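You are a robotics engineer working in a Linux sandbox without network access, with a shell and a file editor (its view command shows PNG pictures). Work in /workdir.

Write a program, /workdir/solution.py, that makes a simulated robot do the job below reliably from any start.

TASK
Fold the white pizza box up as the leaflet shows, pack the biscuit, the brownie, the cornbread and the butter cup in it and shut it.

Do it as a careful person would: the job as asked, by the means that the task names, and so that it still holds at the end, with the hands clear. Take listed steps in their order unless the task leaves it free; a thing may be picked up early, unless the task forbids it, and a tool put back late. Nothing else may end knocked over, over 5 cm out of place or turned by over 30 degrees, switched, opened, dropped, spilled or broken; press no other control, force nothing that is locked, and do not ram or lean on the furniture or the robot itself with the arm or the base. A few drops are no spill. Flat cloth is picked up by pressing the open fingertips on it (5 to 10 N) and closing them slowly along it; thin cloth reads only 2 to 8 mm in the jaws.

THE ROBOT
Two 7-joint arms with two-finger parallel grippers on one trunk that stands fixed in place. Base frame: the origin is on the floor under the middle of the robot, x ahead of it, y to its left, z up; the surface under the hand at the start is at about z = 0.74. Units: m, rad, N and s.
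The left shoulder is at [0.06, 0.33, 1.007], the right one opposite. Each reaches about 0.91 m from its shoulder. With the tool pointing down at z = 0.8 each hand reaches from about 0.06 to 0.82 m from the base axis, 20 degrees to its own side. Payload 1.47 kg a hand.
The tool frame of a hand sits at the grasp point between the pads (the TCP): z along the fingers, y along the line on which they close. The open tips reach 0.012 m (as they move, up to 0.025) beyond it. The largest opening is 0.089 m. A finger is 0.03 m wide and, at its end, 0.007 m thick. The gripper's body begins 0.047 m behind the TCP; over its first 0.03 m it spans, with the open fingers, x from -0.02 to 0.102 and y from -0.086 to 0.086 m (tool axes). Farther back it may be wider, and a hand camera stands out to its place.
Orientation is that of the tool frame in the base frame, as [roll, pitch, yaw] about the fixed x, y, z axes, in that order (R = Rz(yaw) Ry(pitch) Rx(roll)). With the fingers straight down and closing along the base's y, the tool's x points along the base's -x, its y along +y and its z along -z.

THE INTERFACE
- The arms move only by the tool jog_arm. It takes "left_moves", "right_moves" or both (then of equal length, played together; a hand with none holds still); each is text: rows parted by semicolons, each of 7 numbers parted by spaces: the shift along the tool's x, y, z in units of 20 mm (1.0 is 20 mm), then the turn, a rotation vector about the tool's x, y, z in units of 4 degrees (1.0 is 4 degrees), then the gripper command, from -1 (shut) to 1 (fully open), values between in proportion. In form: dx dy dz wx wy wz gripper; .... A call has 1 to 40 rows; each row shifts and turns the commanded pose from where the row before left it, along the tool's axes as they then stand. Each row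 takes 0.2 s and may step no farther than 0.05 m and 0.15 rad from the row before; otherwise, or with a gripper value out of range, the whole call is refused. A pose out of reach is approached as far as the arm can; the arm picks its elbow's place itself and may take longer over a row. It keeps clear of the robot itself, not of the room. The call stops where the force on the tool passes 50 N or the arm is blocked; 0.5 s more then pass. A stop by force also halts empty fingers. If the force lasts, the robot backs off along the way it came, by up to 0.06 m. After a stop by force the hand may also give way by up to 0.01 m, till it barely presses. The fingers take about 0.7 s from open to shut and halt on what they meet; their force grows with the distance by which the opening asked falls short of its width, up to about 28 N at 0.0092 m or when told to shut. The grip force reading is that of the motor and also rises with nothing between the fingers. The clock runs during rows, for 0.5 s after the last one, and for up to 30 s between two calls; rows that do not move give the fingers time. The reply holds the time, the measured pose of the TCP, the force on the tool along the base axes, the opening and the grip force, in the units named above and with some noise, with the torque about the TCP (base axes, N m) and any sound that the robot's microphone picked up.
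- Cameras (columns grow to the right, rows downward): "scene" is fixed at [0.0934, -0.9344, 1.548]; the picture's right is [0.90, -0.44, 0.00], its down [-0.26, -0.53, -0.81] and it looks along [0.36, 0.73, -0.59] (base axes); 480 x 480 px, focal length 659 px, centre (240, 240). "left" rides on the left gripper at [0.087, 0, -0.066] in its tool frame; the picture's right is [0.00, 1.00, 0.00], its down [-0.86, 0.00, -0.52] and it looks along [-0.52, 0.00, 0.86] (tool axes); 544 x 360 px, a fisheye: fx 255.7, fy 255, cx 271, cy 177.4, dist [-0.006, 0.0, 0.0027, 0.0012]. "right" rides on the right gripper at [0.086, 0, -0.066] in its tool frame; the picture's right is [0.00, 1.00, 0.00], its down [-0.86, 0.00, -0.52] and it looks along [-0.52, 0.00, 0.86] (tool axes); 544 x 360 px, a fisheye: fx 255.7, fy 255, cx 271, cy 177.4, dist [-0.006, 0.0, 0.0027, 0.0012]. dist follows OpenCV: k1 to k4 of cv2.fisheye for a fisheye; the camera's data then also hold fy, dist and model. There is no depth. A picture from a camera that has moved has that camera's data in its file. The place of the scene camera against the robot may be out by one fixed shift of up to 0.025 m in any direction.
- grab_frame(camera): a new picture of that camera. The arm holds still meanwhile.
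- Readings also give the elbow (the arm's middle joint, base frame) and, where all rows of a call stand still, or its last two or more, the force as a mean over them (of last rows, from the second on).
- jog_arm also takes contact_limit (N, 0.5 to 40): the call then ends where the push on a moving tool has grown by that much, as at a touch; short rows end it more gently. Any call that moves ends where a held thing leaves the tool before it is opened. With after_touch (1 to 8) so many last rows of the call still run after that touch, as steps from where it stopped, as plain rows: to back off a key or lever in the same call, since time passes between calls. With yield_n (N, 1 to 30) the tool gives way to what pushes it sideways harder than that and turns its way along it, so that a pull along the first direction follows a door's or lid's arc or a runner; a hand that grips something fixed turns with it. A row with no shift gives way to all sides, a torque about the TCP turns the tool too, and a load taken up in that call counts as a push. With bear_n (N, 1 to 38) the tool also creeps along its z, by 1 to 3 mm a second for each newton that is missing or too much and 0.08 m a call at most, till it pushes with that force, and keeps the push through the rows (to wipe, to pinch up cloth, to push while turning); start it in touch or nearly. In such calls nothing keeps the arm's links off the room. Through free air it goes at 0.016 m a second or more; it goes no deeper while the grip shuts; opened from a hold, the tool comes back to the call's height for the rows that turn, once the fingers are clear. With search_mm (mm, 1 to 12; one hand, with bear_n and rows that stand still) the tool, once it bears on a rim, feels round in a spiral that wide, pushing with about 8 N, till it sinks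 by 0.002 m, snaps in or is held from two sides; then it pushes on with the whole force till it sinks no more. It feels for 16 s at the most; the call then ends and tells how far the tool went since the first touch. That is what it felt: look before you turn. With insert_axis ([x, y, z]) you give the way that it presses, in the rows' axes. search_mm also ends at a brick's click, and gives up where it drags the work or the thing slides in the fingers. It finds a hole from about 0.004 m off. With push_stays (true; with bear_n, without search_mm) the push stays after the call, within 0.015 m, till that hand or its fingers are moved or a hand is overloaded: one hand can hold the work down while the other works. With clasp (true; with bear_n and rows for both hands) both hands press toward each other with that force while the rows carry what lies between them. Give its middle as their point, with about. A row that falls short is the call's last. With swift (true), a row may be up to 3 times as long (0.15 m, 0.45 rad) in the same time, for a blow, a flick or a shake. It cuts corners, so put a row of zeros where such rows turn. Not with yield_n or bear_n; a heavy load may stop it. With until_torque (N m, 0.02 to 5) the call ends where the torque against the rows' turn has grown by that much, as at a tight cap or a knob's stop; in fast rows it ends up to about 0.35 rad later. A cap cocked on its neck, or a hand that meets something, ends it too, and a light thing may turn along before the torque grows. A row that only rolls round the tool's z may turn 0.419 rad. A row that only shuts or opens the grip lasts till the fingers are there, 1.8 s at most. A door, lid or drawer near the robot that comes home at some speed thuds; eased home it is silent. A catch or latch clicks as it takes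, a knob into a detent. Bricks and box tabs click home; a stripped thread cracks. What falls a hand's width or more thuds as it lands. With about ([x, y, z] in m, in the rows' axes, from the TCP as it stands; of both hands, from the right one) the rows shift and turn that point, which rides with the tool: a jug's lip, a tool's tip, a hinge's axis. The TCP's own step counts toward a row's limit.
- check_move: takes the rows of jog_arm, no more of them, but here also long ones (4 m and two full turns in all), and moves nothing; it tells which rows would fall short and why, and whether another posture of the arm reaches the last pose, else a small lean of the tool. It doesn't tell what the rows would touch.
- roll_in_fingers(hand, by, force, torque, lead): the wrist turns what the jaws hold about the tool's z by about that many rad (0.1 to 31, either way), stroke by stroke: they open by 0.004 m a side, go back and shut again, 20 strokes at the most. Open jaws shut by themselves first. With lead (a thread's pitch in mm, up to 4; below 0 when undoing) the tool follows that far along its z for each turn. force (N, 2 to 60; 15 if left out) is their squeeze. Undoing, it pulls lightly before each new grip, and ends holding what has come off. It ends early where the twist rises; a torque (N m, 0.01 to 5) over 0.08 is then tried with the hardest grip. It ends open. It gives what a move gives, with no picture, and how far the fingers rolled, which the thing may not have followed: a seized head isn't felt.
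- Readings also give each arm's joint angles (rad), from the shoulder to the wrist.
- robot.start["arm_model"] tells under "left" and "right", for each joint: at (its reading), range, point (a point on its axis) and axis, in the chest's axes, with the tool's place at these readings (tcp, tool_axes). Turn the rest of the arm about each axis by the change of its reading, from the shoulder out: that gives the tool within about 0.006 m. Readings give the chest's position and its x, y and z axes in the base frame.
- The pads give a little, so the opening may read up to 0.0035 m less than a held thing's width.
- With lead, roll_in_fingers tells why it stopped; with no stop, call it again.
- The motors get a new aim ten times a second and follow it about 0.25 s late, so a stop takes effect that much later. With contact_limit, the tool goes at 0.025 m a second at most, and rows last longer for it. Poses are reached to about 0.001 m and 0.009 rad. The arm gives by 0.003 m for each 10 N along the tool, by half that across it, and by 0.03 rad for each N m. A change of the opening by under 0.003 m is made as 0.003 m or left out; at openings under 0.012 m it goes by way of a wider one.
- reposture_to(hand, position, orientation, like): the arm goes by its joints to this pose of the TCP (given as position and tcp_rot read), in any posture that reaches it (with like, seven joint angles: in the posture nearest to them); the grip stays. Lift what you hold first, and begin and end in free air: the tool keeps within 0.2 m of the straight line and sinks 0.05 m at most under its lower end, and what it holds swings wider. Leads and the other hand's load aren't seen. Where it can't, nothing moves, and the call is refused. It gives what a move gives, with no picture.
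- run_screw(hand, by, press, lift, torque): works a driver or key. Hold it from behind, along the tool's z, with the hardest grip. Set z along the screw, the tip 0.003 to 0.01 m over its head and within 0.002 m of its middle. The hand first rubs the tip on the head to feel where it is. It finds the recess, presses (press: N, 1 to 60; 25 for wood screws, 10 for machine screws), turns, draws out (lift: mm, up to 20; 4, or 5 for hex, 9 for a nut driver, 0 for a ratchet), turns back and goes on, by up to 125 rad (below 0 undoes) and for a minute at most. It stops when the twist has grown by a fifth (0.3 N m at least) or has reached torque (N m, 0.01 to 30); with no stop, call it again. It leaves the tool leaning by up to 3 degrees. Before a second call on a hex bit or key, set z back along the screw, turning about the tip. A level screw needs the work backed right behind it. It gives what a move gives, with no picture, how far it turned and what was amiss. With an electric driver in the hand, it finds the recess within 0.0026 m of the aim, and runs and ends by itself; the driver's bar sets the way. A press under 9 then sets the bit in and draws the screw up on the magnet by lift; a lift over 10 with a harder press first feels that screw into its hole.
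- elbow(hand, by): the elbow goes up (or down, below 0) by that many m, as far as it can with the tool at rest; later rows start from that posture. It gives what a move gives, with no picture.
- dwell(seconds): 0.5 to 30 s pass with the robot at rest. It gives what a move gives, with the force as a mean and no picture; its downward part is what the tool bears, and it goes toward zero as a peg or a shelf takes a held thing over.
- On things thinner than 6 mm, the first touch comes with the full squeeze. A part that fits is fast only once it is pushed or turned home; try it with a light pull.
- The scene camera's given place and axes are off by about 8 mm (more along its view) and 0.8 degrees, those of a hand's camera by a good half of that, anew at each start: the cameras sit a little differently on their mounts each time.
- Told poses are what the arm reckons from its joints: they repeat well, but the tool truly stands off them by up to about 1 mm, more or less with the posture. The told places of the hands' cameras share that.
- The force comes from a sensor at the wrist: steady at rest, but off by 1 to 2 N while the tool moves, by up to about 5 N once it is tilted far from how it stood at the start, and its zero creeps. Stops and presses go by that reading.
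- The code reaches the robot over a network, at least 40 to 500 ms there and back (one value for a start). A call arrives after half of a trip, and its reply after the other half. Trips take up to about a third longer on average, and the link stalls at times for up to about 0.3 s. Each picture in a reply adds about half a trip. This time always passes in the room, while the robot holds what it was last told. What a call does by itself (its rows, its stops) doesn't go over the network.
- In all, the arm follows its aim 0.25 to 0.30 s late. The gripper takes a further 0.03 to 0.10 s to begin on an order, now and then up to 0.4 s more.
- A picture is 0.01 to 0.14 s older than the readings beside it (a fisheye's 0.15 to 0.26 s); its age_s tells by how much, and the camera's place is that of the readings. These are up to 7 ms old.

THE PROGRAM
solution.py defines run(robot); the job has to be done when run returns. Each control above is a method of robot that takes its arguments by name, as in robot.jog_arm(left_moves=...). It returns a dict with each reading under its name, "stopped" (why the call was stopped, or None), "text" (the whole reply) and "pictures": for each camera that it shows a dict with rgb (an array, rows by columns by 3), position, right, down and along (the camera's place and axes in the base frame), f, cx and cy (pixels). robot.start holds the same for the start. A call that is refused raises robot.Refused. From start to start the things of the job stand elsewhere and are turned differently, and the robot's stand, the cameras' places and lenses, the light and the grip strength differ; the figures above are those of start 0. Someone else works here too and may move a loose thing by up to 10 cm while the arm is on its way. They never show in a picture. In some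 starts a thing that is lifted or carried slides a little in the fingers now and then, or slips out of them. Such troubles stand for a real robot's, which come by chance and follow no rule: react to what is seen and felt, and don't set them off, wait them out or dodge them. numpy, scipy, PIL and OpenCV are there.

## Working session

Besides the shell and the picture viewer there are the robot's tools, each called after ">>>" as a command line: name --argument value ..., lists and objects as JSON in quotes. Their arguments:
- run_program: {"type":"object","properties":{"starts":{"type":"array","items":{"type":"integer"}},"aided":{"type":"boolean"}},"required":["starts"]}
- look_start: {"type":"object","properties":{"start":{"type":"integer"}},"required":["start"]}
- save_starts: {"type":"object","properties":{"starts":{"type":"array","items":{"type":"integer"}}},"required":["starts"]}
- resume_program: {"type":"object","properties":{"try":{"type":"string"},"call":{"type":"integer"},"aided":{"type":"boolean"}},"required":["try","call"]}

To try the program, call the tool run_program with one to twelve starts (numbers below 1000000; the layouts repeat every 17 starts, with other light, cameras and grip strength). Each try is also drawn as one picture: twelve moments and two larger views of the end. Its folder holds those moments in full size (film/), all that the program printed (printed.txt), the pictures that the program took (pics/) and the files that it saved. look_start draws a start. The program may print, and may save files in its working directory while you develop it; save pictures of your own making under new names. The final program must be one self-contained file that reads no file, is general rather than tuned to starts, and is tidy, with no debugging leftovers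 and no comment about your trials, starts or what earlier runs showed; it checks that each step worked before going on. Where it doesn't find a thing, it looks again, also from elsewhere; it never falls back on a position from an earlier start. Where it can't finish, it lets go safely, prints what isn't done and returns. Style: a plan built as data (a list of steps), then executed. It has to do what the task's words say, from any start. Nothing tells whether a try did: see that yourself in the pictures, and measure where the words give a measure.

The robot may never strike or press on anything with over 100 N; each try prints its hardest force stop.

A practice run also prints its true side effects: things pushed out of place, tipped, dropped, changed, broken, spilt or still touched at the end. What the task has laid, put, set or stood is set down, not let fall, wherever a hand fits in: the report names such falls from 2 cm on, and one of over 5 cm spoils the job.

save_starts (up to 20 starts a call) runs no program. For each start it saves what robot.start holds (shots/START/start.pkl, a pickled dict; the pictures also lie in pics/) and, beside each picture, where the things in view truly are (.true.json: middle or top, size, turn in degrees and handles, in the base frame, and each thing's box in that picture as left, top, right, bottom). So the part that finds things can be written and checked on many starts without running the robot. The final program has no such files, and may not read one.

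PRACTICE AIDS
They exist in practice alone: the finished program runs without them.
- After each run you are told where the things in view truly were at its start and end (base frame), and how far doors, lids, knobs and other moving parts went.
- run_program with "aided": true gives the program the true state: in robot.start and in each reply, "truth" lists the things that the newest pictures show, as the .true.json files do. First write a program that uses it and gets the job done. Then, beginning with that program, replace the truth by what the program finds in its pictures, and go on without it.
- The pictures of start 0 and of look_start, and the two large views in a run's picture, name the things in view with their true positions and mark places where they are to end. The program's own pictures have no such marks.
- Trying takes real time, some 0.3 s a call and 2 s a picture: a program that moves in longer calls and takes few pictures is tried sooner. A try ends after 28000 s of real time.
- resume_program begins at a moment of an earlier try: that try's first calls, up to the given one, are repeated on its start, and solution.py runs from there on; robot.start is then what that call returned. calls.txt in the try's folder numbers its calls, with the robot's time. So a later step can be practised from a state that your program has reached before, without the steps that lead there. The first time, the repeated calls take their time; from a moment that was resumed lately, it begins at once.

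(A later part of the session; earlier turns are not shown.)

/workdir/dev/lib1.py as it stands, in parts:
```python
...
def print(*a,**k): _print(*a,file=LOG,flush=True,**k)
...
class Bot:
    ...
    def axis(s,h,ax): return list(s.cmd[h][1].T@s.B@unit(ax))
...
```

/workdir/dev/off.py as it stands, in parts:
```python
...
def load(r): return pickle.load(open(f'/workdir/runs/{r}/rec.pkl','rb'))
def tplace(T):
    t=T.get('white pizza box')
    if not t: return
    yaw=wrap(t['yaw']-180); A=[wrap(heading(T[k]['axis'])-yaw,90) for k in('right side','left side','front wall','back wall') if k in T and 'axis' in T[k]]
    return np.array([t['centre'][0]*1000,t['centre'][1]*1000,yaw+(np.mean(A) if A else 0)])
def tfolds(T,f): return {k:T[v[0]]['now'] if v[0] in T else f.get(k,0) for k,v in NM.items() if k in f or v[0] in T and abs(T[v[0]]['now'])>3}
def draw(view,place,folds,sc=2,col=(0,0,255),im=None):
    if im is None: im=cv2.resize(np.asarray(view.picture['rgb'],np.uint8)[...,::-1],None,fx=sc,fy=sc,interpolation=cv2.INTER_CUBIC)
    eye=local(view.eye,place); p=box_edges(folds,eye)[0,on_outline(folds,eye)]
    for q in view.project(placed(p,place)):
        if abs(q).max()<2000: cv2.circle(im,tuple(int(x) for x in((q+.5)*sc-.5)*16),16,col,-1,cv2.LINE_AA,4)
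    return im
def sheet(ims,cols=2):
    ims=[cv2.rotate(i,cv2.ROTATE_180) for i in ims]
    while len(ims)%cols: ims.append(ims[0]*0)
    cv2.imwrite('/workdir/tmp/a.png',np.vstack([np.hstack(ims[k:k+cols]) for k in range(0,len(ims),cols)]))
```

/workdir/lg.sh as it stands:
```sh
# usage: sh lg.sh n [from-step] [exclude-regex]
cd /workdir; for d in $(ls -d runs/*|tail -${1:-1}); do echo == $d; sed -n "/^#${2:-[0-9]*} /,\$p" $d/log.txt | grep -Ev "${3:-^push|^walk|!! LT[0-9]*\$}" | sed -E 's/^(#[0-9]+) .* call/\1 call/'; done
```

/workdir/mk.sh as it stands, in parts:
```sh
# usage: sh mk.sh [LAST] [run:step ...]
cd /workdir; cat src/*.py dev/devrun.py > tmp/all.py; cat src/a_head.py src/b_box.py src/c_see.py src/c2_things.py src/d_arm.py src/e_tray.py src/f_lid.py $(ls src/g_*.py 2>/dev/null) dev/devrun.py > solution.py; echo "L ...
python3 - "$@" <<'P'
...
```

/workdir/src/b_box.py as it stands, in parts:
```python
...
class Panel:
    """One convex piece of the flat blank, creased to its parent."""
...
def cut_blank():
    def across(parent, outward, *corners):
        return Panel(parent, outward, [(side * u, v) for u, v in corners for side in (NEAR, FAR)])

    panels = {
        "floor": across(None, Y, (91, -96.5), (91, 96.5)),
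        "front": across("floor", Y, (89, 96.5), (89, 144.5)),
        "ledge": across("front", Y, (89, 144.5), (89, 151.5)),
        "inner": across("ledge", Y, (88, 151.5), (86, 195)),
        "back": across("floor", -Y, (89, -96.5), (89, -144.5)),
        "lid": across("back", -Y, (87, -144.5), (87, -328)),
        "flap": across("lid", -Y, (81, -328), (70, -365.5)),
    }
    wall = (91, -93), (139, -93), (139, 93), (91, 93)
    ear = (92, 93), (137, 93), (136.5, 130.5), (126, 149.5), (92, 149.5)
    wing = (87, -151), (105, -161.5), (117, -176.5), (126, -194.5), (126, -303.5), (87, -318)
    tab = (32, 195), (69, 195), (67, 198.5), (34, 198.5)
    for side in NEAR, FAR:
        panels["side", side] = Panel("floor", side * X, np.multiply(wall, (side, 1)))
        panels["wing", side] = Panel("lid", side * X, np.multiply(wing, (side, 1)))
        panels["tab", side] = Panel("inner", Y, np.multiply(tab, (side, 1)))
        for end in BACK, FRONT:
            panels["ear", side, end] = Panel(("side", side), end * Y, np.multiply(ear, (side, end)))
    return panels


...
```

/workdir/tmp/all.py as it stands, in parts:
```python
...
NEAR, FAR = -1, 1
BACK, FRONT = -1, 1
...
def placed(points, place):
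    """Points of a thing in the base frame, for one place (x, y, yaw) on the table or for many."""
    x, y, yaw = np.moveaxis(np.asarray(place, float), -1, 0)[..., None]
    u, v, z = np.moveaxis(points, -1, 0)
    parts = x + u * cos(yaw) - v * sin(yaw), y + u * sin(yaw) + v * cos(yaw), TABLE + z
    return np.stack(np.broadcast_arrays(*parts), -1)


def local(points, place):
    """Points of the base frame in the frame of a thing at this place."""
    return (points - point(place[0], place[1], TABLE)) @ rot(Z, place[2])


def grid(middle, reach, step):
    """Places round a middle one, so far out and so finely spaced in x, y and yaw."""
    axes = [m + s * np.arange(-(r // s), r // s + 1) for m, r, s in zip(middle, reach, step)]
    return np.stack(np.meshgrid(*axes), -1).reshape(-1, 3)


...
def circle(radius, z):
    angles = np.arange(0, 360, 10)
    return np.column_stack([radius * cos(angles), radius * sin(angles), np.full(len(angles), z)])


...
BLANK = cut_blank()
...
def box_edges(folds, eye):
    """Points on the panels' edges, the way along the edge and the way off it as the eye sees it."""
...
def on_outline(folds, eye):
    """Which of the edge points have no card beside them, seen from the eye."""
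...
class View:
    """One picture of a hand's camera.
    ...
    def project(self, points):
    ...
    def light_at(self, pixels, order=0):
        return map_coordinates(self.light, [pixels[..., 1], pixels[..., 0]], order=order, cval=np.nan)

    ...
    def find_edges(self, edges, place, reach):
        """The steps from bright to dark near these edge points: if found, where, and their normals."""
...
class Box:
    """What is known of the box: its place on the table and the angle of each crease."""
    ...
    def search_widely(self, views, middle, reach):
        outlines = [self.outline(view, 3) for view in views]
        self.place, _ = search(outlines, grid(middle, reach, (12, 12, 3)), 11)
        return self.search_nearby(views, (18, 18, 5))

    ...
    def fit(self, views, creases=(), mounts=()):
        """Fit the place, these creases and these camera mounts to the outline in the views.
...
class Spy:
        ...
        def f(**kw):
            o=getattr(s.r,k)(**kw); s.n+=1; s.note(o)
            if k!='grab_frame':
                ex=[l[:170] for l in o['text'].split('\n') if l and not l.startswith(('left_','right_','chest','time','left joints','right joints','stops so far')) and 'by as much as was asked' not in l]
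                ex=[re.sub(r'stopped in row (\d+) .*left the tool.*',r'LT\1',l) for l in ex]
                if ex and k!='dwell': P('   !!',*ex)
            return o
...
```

```bash
cd /workdir && sh lg.sh 4 4
```

```text
== runs/050_start1
== runs/050_start11
#4 call 76 t=178
 loc 0.33 166 e[0.2 -3. -0.3] fs=80 ffe=-1 fbe=-1
ear R[64.1 -61.8 10.6] F[-0.5 -0.2 -0.3] e[0.2 -3. -0.3] fs=76 fbe=156
#5 call 83 t=195
 loc 0.39 159 e[0.6 -2. -0.1]
ear R[-63.2 -62.7 9.5] F[0.5 -0.2 -0.1] e[1.4 -1.4 -0.1] ns=77 nbe=160 fbe=88
#6 call 90 t=212
 loc 0.21 36 ns~68 e[22.1 -10.5 7.8] nbe=91
EXC Failed('the box is not to be seen') [('fold_ear', 1002), ('locate', 738)]
at L[130.8 129.8 74.9] F[-0.3 -0.7 -0.5] R[-0. -28.8 3.3] F[1.4 4.7 29.5] e[1.4 -1.4 -0.1]
[array([ 16.,  60.,  28.,  60., -32.,  45.,  68.]), array([ -8.,  24.,  31., 142.,  18.,  -9.,  48.])]
last e[1.4 -1.4 -0.1]
== runs/050_start12
#4 call 88 t=207
 loc 0.35 141 e[6.2 -1.5 -1.6] fs=80 ffe=-1 fbe=-1
ear R[64.2 -60.9 9.6] F[-0.1 0.1 0.1] e[6.2 -1.5 -1.6] fs=76 fbe=152
#5 call 95 t=224
 loc 0.36 162 e[1.5 1.2 -0.2]
ear R[-62.8 -62.6 10.4] F[0.8 0.1 0.2] e[1.5 1.2 -0.2] ns=77 nbe=159 fbe=86
#6 call 102 t=242
 loc 0.33 178 fbe~91 e[0.6 -1.6 -0.2] nbe=90
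ear L[49.1 91.1 11.4] F[0.2 0.8 0.4] e[0.6 -1.6 -0.2] fs=83 ffe=112
#7 call 114 t=275
 loc 0.30 155 e[1.3 -1.1 -0.1] fs=75 ffe=62
ear L[-49.7 91.5 10.5] F[0.3 1. 0.3] e[1.3 -1.1 -0.1] ns=82 nfe=114
#8 call 121 t=292
 loc 0.13 35 ns~75 fs~82 ffe~82 e[-77.6 -85.5 -35.2] ns=69 nfe=60
EXC Failed('the box is not to be seen') [('raise_front', 1027), ('lift_edge', 887), ('locate', 738)]
at L[-48.8 221.4 70.7] F[-0.1 -0.1 0.3] R[-1.5 -30.3 2.8] F[4.2 2.3 30.2] e[0.3 -0.9 -0.1]
[array([-58.,  34.,  97., 143., -45.,  52., -11.]), array([ 10.,  15.,   8., 139.,  53.,  28., -33.])]
last e[0.1 -1.8 -0.1]
== runs/050_start4
#4 call 86 t=222
 loc 0.38 178 ns~89 fs~72 e[6.6 -1.6 -2. ] fs=80
ear R[64.3 -61.6 10.9] F[-0.5 -0.3 0.5] e[6.6 -1.6 -2. ] fs=76 fbe=151
#5 call 93 t=241
 loc 0.42 156 ns~90 e[-0.8 -2.2 -0.3]
ear R[-62. -62.9 11.2] F[0.6 -0.5 0.3] e[-0.8 -2.2 -0.3] ns=77 nbe=157 fbe=86
#6 call 100 t=259
 loc 0.28 172 fbe~67 e[-0.5 -1.6 -0.4] nbe=90
ear L[48.9 90.9 10.4] F[-0.1 0.5 0.3] e[-1.5 -1.6 -0.4] fs=81 ffe=111
#7 call 112 t=294
 loc 0.26 147 fbe~68 e[-0.2 -2.1 -0.3] fs=79 ffe=62
ear L[-49.9 92.4 9.6] F[0.2 0.4 0.3] e[-0.2 -2.1 -0.3] ns=83 nfe=112
#8 call 119 t=314
 loc 0.16 30 fbe~68 ffe~79 nfe~40 e[-49.3 -107.7 -1.8] ns=80 nfe=63
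EXC Failed('the box is not to be seen') [('raise_front', 1027), ('lift_edge', 887), ('locate', 738)]
at L[-48.6 221. 69.2] F[0.3 -0.1 -0.1] R[0.4 -28.5 3.5] F[3.9 0.7 29.7] e[-0.2 -2.1 -0.3]
[array([ -5.,  41.,  51.,  99., -36.,  59., -34.]), array([-25.,  30.,  26., 120.,  25.,  31., -17.])]
last e[-0.2 -2.1 -0.3]
```

```bash
cd /workdir && head -4 runs/050_start1/log.txt; for n in 4 11 12; do sed -n 2p runs/050_start$n/log.txt; done; cat > tmp/v2.py <<'P'
exec(open('/workdir/dev/off.py').read())
ims=[]; res={}
for run in('050_start1','050_start4','050_start11','050_start12'):
    R=load(run); r=R[0]; M=[np.zeros(7),np.zeros(7)]; who=[0,1,1,1,1,1,1,0,0,0,0]
    V=[View(p,M[k]) for p,k in zip(r['pics'],who)]; B=Box(); tp=tplace(r['truth']); B.search_widely(V[:2],(550,-130,0),(220,300,60))
    for it in range(3):
        t0=time.time(); n=B.fit(V,mounts=M); print(run,n,B.place-tp,*M,'%.1f'%(time.time()-t0))
    out=[]
    for v in V:
        eye=local(v.eye,B.place); ch=np.flatnonzero(on_outline({},eye)); e=box_edges({},eye)[:,ch]; f,px,nm=v.find_edges(e,B.place,4)
        p0=v.project(placed(e[0],B.place)); m=((px-p0)*nm).sum(1)-v.mount[6]; outw=np.cross(e[1],Z); g=((v.project(placed(e[0]+outw,B.place))-p0)*nm).sum(1)
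        for i,a,b in zip(ch[f],m[f],g[f]):
            if b>.6: res.setdefault(i,[]).append(a/b)
        out.append('%d/%.2f'%(f.sum(),np.median(abs(m[f]))))
    print(*out)
pts=box_edges({},1e4*Z)[0]
import matplotlib; matplotlib.use('Agg'); import matplotlib.pyplot as plt
e=box_edges({},1e4*Z); plt.figure(figsize=(11,6.5))
for i,a in res.items():
    if len(a)>3: m=np.median(a); o=np.cross(e[1,i],Z); plt.plot(pts[i,1],pts[i,0],'k.',ms=2); plt.plot([pts[i,1],pts[i,1]+10*m*o[1]],[pts[i,0],pts[i,0]+10*m*o[0]],'r')
plt.axis('equal'); plt.grid(); plt.tight_layout(); plt.savefig('/workdir/tmp/a.png',dpi=90)
P
python3 tmp/v2.py
```

```text
#0 find the blank, the leaflet and the foods call 0 t=0
 loc 0.00 1562 e[-0. -1.1 0.5]
EXC Failed('the leaflet is not to be seen') [('survey', 805)]
at L[-8.1 183.7 79.5] F[0.1 0.3 -0.1] R[-121.5 -140. 270.2] F[0.1 -0. 0.1] e[-0. -1.1 0.5]
 loc 0.00 1414 e[-0.4 -1.3 0.3]
 loc 0.00 1530 e[-0.5 -1.9 -0.3]
 loc 0.00 1485 e[0.6 -0.8 -0.3]
050_start1 1562 [-0.2  1.1 -0.1] [ 3.5 -1.9  7.4  0.   0.2 -0.4  0.2] [-2.3  4.7  5.3 -0.2 -0.5  0.2  0.3] 4.5
050_start1 1563 [-0.2  1.  -0.1] [ 3.5 -1.9  7.4  0.   0.2 -0.4  0.2] [-2.3  4.7  5.4 -0.2 -0.6  0.2  0.3] 2.2
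050_start1 1563 [-0.2  1.  -0.1] [ 3.5 -1.9  7.4  0.   0.2 -0.4  0.2] [-2.3  4.7  5.4 -0.2 -0.6  0.2  0.3] 2.8
210/0.19 250/0.26 247/0.31 199/0.35 134/0.50 204/0.52 125/0.43 245/0.21 186/0.26 73/0.30 85/0.60
050_start4 1414 [0.2 1.3 0. ] [ 4.5 -0.   2.4 -0.1 -0.3  0.3  0.3] [ 0.5 -1.1 -4.  -0.5 -0.  -0.1  0.3] 2.9
050_start4 1416 [0.2 1.3 0. ] [ 4.5 -0.1  2.3 -0.1 -0.3  0.3  0.3] [ 0.5 -1.1 -3.9 -0.5 -0.  -0.1  0.3] 3.2
050_start4 1416 [0.2 1.3 0. ] [ 4.5 -0.1  2.3 -0.1 -0.3  0.3  0.3] [ 0.5 -1.1 -3.9 -0.5 -0.  -0.1  0.3] 2.4
229/0.23 242/0.35 220/0.38 209/0.85 136/0.40 189/0.50 137/0.72 247/0.18 166/0.18 67/0.24 89/0.37
050_start11 1530 [1.5 1.2 0.2] [ 1.5 -3.1 -3.1  0.3  0.1  0.6  0.1] [ 0.3  3.5 -1.5 -0.2 -0.4  0.1  0.3] 2.9
050_start11 1531 [1.5 1.2 0.2] [ 1.5 -3.2 -3.1  0.3  0.1  0.6  0.1] [ 0.3  3.5 -1.5 -0.2 -0.4  0.1  0.3] 1.5
050_start11 1531 [1.5 1.2 0.2] [ 1.5 -3.2 -3.1  0.3  0.1  0.6  0.1] [ 0.3  3.5 -1.5 -0.2 -0.4  0.1  0.3] 1.6
221/0.16 228/0.26 235/0.33 215/0.51 176/0.30 155/0.48 132/0.28 206/0.21 169/0.34 99/0.29 97/0.55
050_start12 1485 [-0.5  0.9 -0.2] [-1.6  2.4  9.8  0.  -0.2 -0.5  0.1] [0.7 3.8 6.9 0.3 0.4 0.2 0.5] 3.0
050_start12 1472 [-0.5  0.9 -0.2] [-1.6  2.4  9.8  0.  -0.2 -0.5  0.1] [0.7 3.8 6.8 0.3 0.4 0.2 0.4] 1.8
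050_start12 1473 [-0.5  0.9 -0.2] [-1.6  2.4  9.8  0.  -0.2 -0.5  0.1] [0.7 3.8 6.8 0.3 0.4 0.2 0.4] 1.8
222/0.19 221/0.45 243/0.40 224/0.43 159/0.62 177/0.39 134/0.42 206/0.25 145/0.32 84/0.30 82/0.47Traceback (most recent call last):
  File "/workdir/tmp/v2.py", line 17, in <module>
    import matplotlib; matplotlib.use('Agg'); import matplotlib.pyplot as plt
    ^^^^^^^^^^^^^^^^^
ModuleNotFoundError: No module named 'matplotlib'
```

```bash
cd /workdir && python3 - <<'P'
s=open('tmp/v2.py').read()
s=s[:s.index("import matplotlib")].replace("range(3)","range(1)").replace("print(run,n","(run,n").replace("    print(*out)\n","")+'''
e=box_edges({},1e4*Z); im=np.full((700,1300,3),255,np.uint8); q=lambda p:(int(2*(p[1]+400)),int(2*(175-p[0])))
for i,a in res.items():
    if len(a)>3: m=np.median(a); o=np.cross(e[1,i],Z); cv2.circle(im,q(pts[i]),2,(0,0,0),-1); cv2.line(im,q(pts[i]),q(pts[i]+10*m*o),(0,0,255),1)
cv2.imwrite('/workdir/tmp/a.png',im)
'''
open('tmp/v2.py','w').write(s)
P
python3 tmp/v2.py
```

```text
(no output)
```

View /workdir/tmp/a.png

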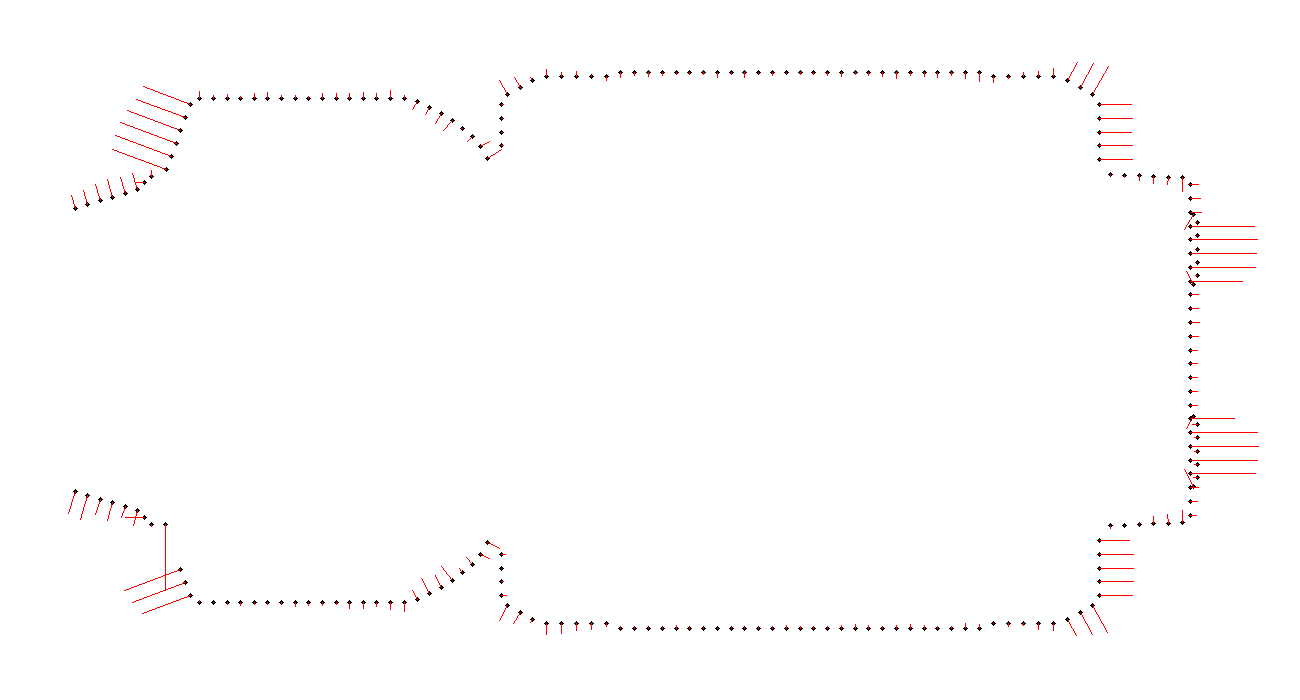

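```bash
cd /workdir && cat > tmp/v3.py <<'P'
exec(open('/workdir/dev/off.py').read())
k=2.7; v,u=np.meshgrid(np.arange(-385,210,1/k),np.arange(150,-5,-1/k)); A=[]
for run in('050_start1','050_start4','050_start11','050_start12'):
    R=load(run); r=R[0]; M=[np.zeros(7),np.zeros(7)]; who=[0,1,1,1,1,1,1,0,0,0,0]
    V=[View(p,M[j]) for p,j in zip(r['pics'],who)]; B=Box(); tp=tplace(r['truth']); B.search_widely(V[:2],(550,-130,0),(220,300,60)); n=B.fit(V,mounts=M); print(n,B.place-tp,*M)
    for w in V[2:]:
        for s in(1,-1):
            P=placed(np.stack([s*u,v-float(sys.argv[1]),u*0+2.8],-1).reshape(-1,3),B.place); px=w.project(P); l=w.light_at(px,1); d=P-w.eye; l[(np.linalg.norm(d,axis=1)>330)|(np.linalg.norm(px-[272,180],axis=1)>260)|(abs(px[:,0]-272)<50)&(px[:,1]>205)]=np.nan
            l=l.reshape(u.shape); g=np.hypot(*np.gradient(l)); A.append(g.astype(np.float32))
g=np.nanmedian(A,0); im=cv2.cvtColor(np.clip(255-np.nan_to_num(g)*3500,0,255).astype(np.uint8),8)
for p in BLANK.values():
    cv2.polylines(im,[(np.c_[(p.corners[:,1]+385)*k,(150-p.corners[:,0])*k]*16).astype(np.int32)],True,(0,0,255),1,cv2.LINE_AA,4)
cv2.imwrite('/workdir/tmp/a.png',im); np.save('/workdir/tmp/g.npy',g)
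def prof(uu=None,vv=None,rng=None):
    g0=np.nan_to_num(g)
    if uu is not None: a=g0[abs(u[:,0]-uu)<2].mean(0); t=v[0]
    else: a=g0[:,abs(v[0]-vv)<2].mean(1); t=u[:,0]
    m=(t>rng[0])&(t<rng[1]); a=np.maximum(a[m]-.5*a[m].max(),0); return round(float(a@t[m]/a.sum()),1)
print('flap end',prof(30,None,(-385,-355)),'inner',prof(10,None,(185,209)),'tab',prof(50,None,(185,209)),'f ear',prof(110,None,(140,160)),'b ear',prof(120,None,(-158,-140)),'wing end',prof(97,None,(-330,-295)),prof(120,None,(-330,-295)),'slit',prof(None,120,(80,100)),prof(None,-120,(80,100)),'slot',prof(50,None,(80,94)),'flap side',prof(None,-338,(60,95)),prof(None,-360,(60,95)))
P
python3 tmp/v3.py 1.15 2>&1 | grep -v Warn
```

```text
1562 [-0.2  1.1 -0.1] [ 3.5 -1.9  7.4  0.   0.2 -0.4  0.2] [-2.3  4.7  5.3 -0.2 -0.5  0.2  0.3]
1414 [0.2 1.3 0. ] [ 4.5 -0.   2.4 -0.1 -0.3  0.3  0.3] [ 0.5 -1.1 -4.  -0.5 -0.  -0.1  0.3]
1530 [1.5 1.2 0.2] [ 1.5 -3.1 -3.1  0.3  0.1  0.6  0.1] [ 0.3  3.5 -1.5 -0.2 -0.4  0.1  0.3]
1485 [-0.5  0.9 -0.2] [-1.6  2.4  9.8  0.  -0.2 -0.5  0.1] [0.7 3.8 6.9 0.3 0.4 0.2 0.5]
flap end -367.1 inner 196.8 tab 199.8 f ear 152.7 b ear -148.7 wing end -317.1 -308.0 slit 93.7 93.1 slot 89.8 flap side 79.3 72.5
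```

View /workdir/tmp/a.png

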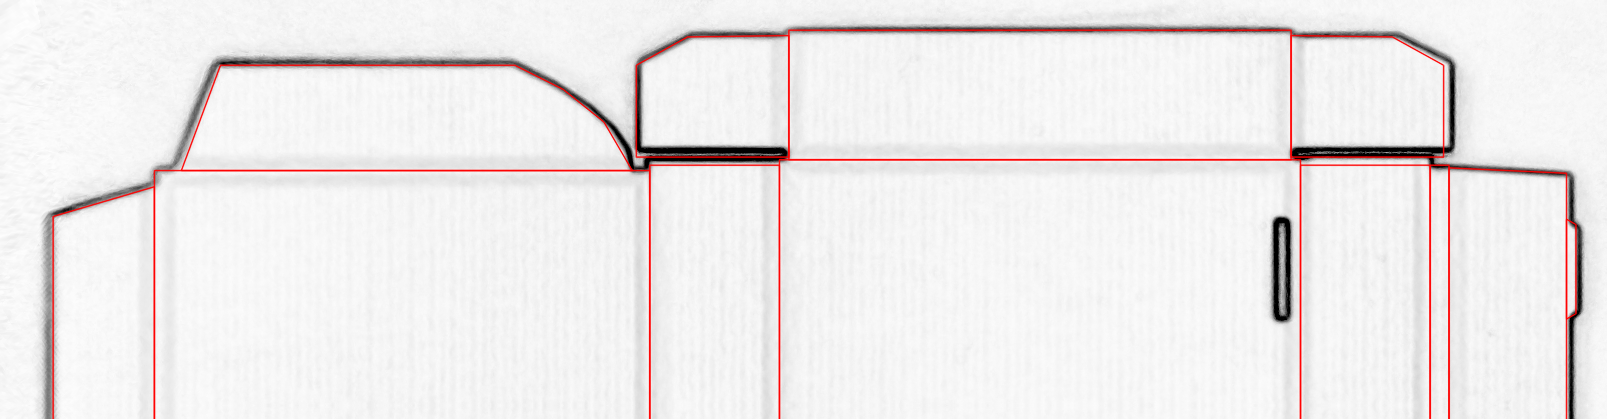

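```bash
cd /workdir && python3 - <<'P'
p='src/b_box.py'; s=open(p).read()
a=s.index('    panels = {\n'); b=s.index('    return panels')
s=s[:a]+'''    panels = {
        "floor": across(None, Y, (91.5, -96.5), (91.5, 96.5)),
        "front": across("floor", Y, (91.5, 96.5), (91.5, 145)),
        "ledge": across("front", Y, (88.5, 145), (88.5, 152)),
        "inner": across("ledge", Y, (88, 152), (86, 196.7)),
        "back": across("floor", -Y, (91.5, -96.5), (91.5, -145)),
        "lid": across("back", -Y, (87.5, -145), (87.5, -328)),
        "flap": across("lid", -Y, (82, -328), (70.5, -367)),
    }
    wall = (91.5, -93), (139, -93), (139, 93), (91.5, 93)
    wing = (87.5, -150), (103, -158), (117, -176.5), (126.5, -194.5), (126.5, -305.5), (87.5, -320.5)
    tab = (32, 196.7), (69, 196.7), (66, 199.7), (35, 199.7)
    for side in NEAR, FAR:
        panels["side", side] = Panel("floor", side * X, np.multiply(wall, (side, 1)))
        panels["wing", side] = Panel("lid", side * X, np.multiply(wing, (side, 1)))
        panels["tab", side] = Panel("inner", Y, np.multiply(tab, (side, 1)))
        for end, length in (BACK, 148.7), (FRONT, 152.6):
            ear = (94.7, 93), (137.2, 93), (137.2, length - 19), (127, length), (94.7, length)
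            panels["ear", side, end] = Panel(("side", side), end * Y, np.multiply(ear, (side, end)))
'''+s[b:]
open(p,'w').write(s)
P
cat > tmp/v1.py <<'P'
exec(open('/workdir/dev/off.py').read())
ims=[]
for a in sys.argv[3:]:
    run,i,k=a.split(':'); r=load(run)[int(i)]; k=int(k); v=View(r['pics'][k],r['mounts'][k]); tp=tplace(r['truth'])
    ims.append(draw(v,r['got'] if tp is None else tp,tfolds(r['truth'],r['folds']),float(sys.argv[2])))
sheet(ims,int(sys.argv[1]))
P
python3 tmp/v1.py 3 1 050_start4:4:1 050_start4:5:1 050_start4:6:0 050_start4:8:0 050_start12:4:1 050_start12:2:1 050_start11:5:0 050_start12:7:0 050_start12:2:0
```

```text
(no output)
```

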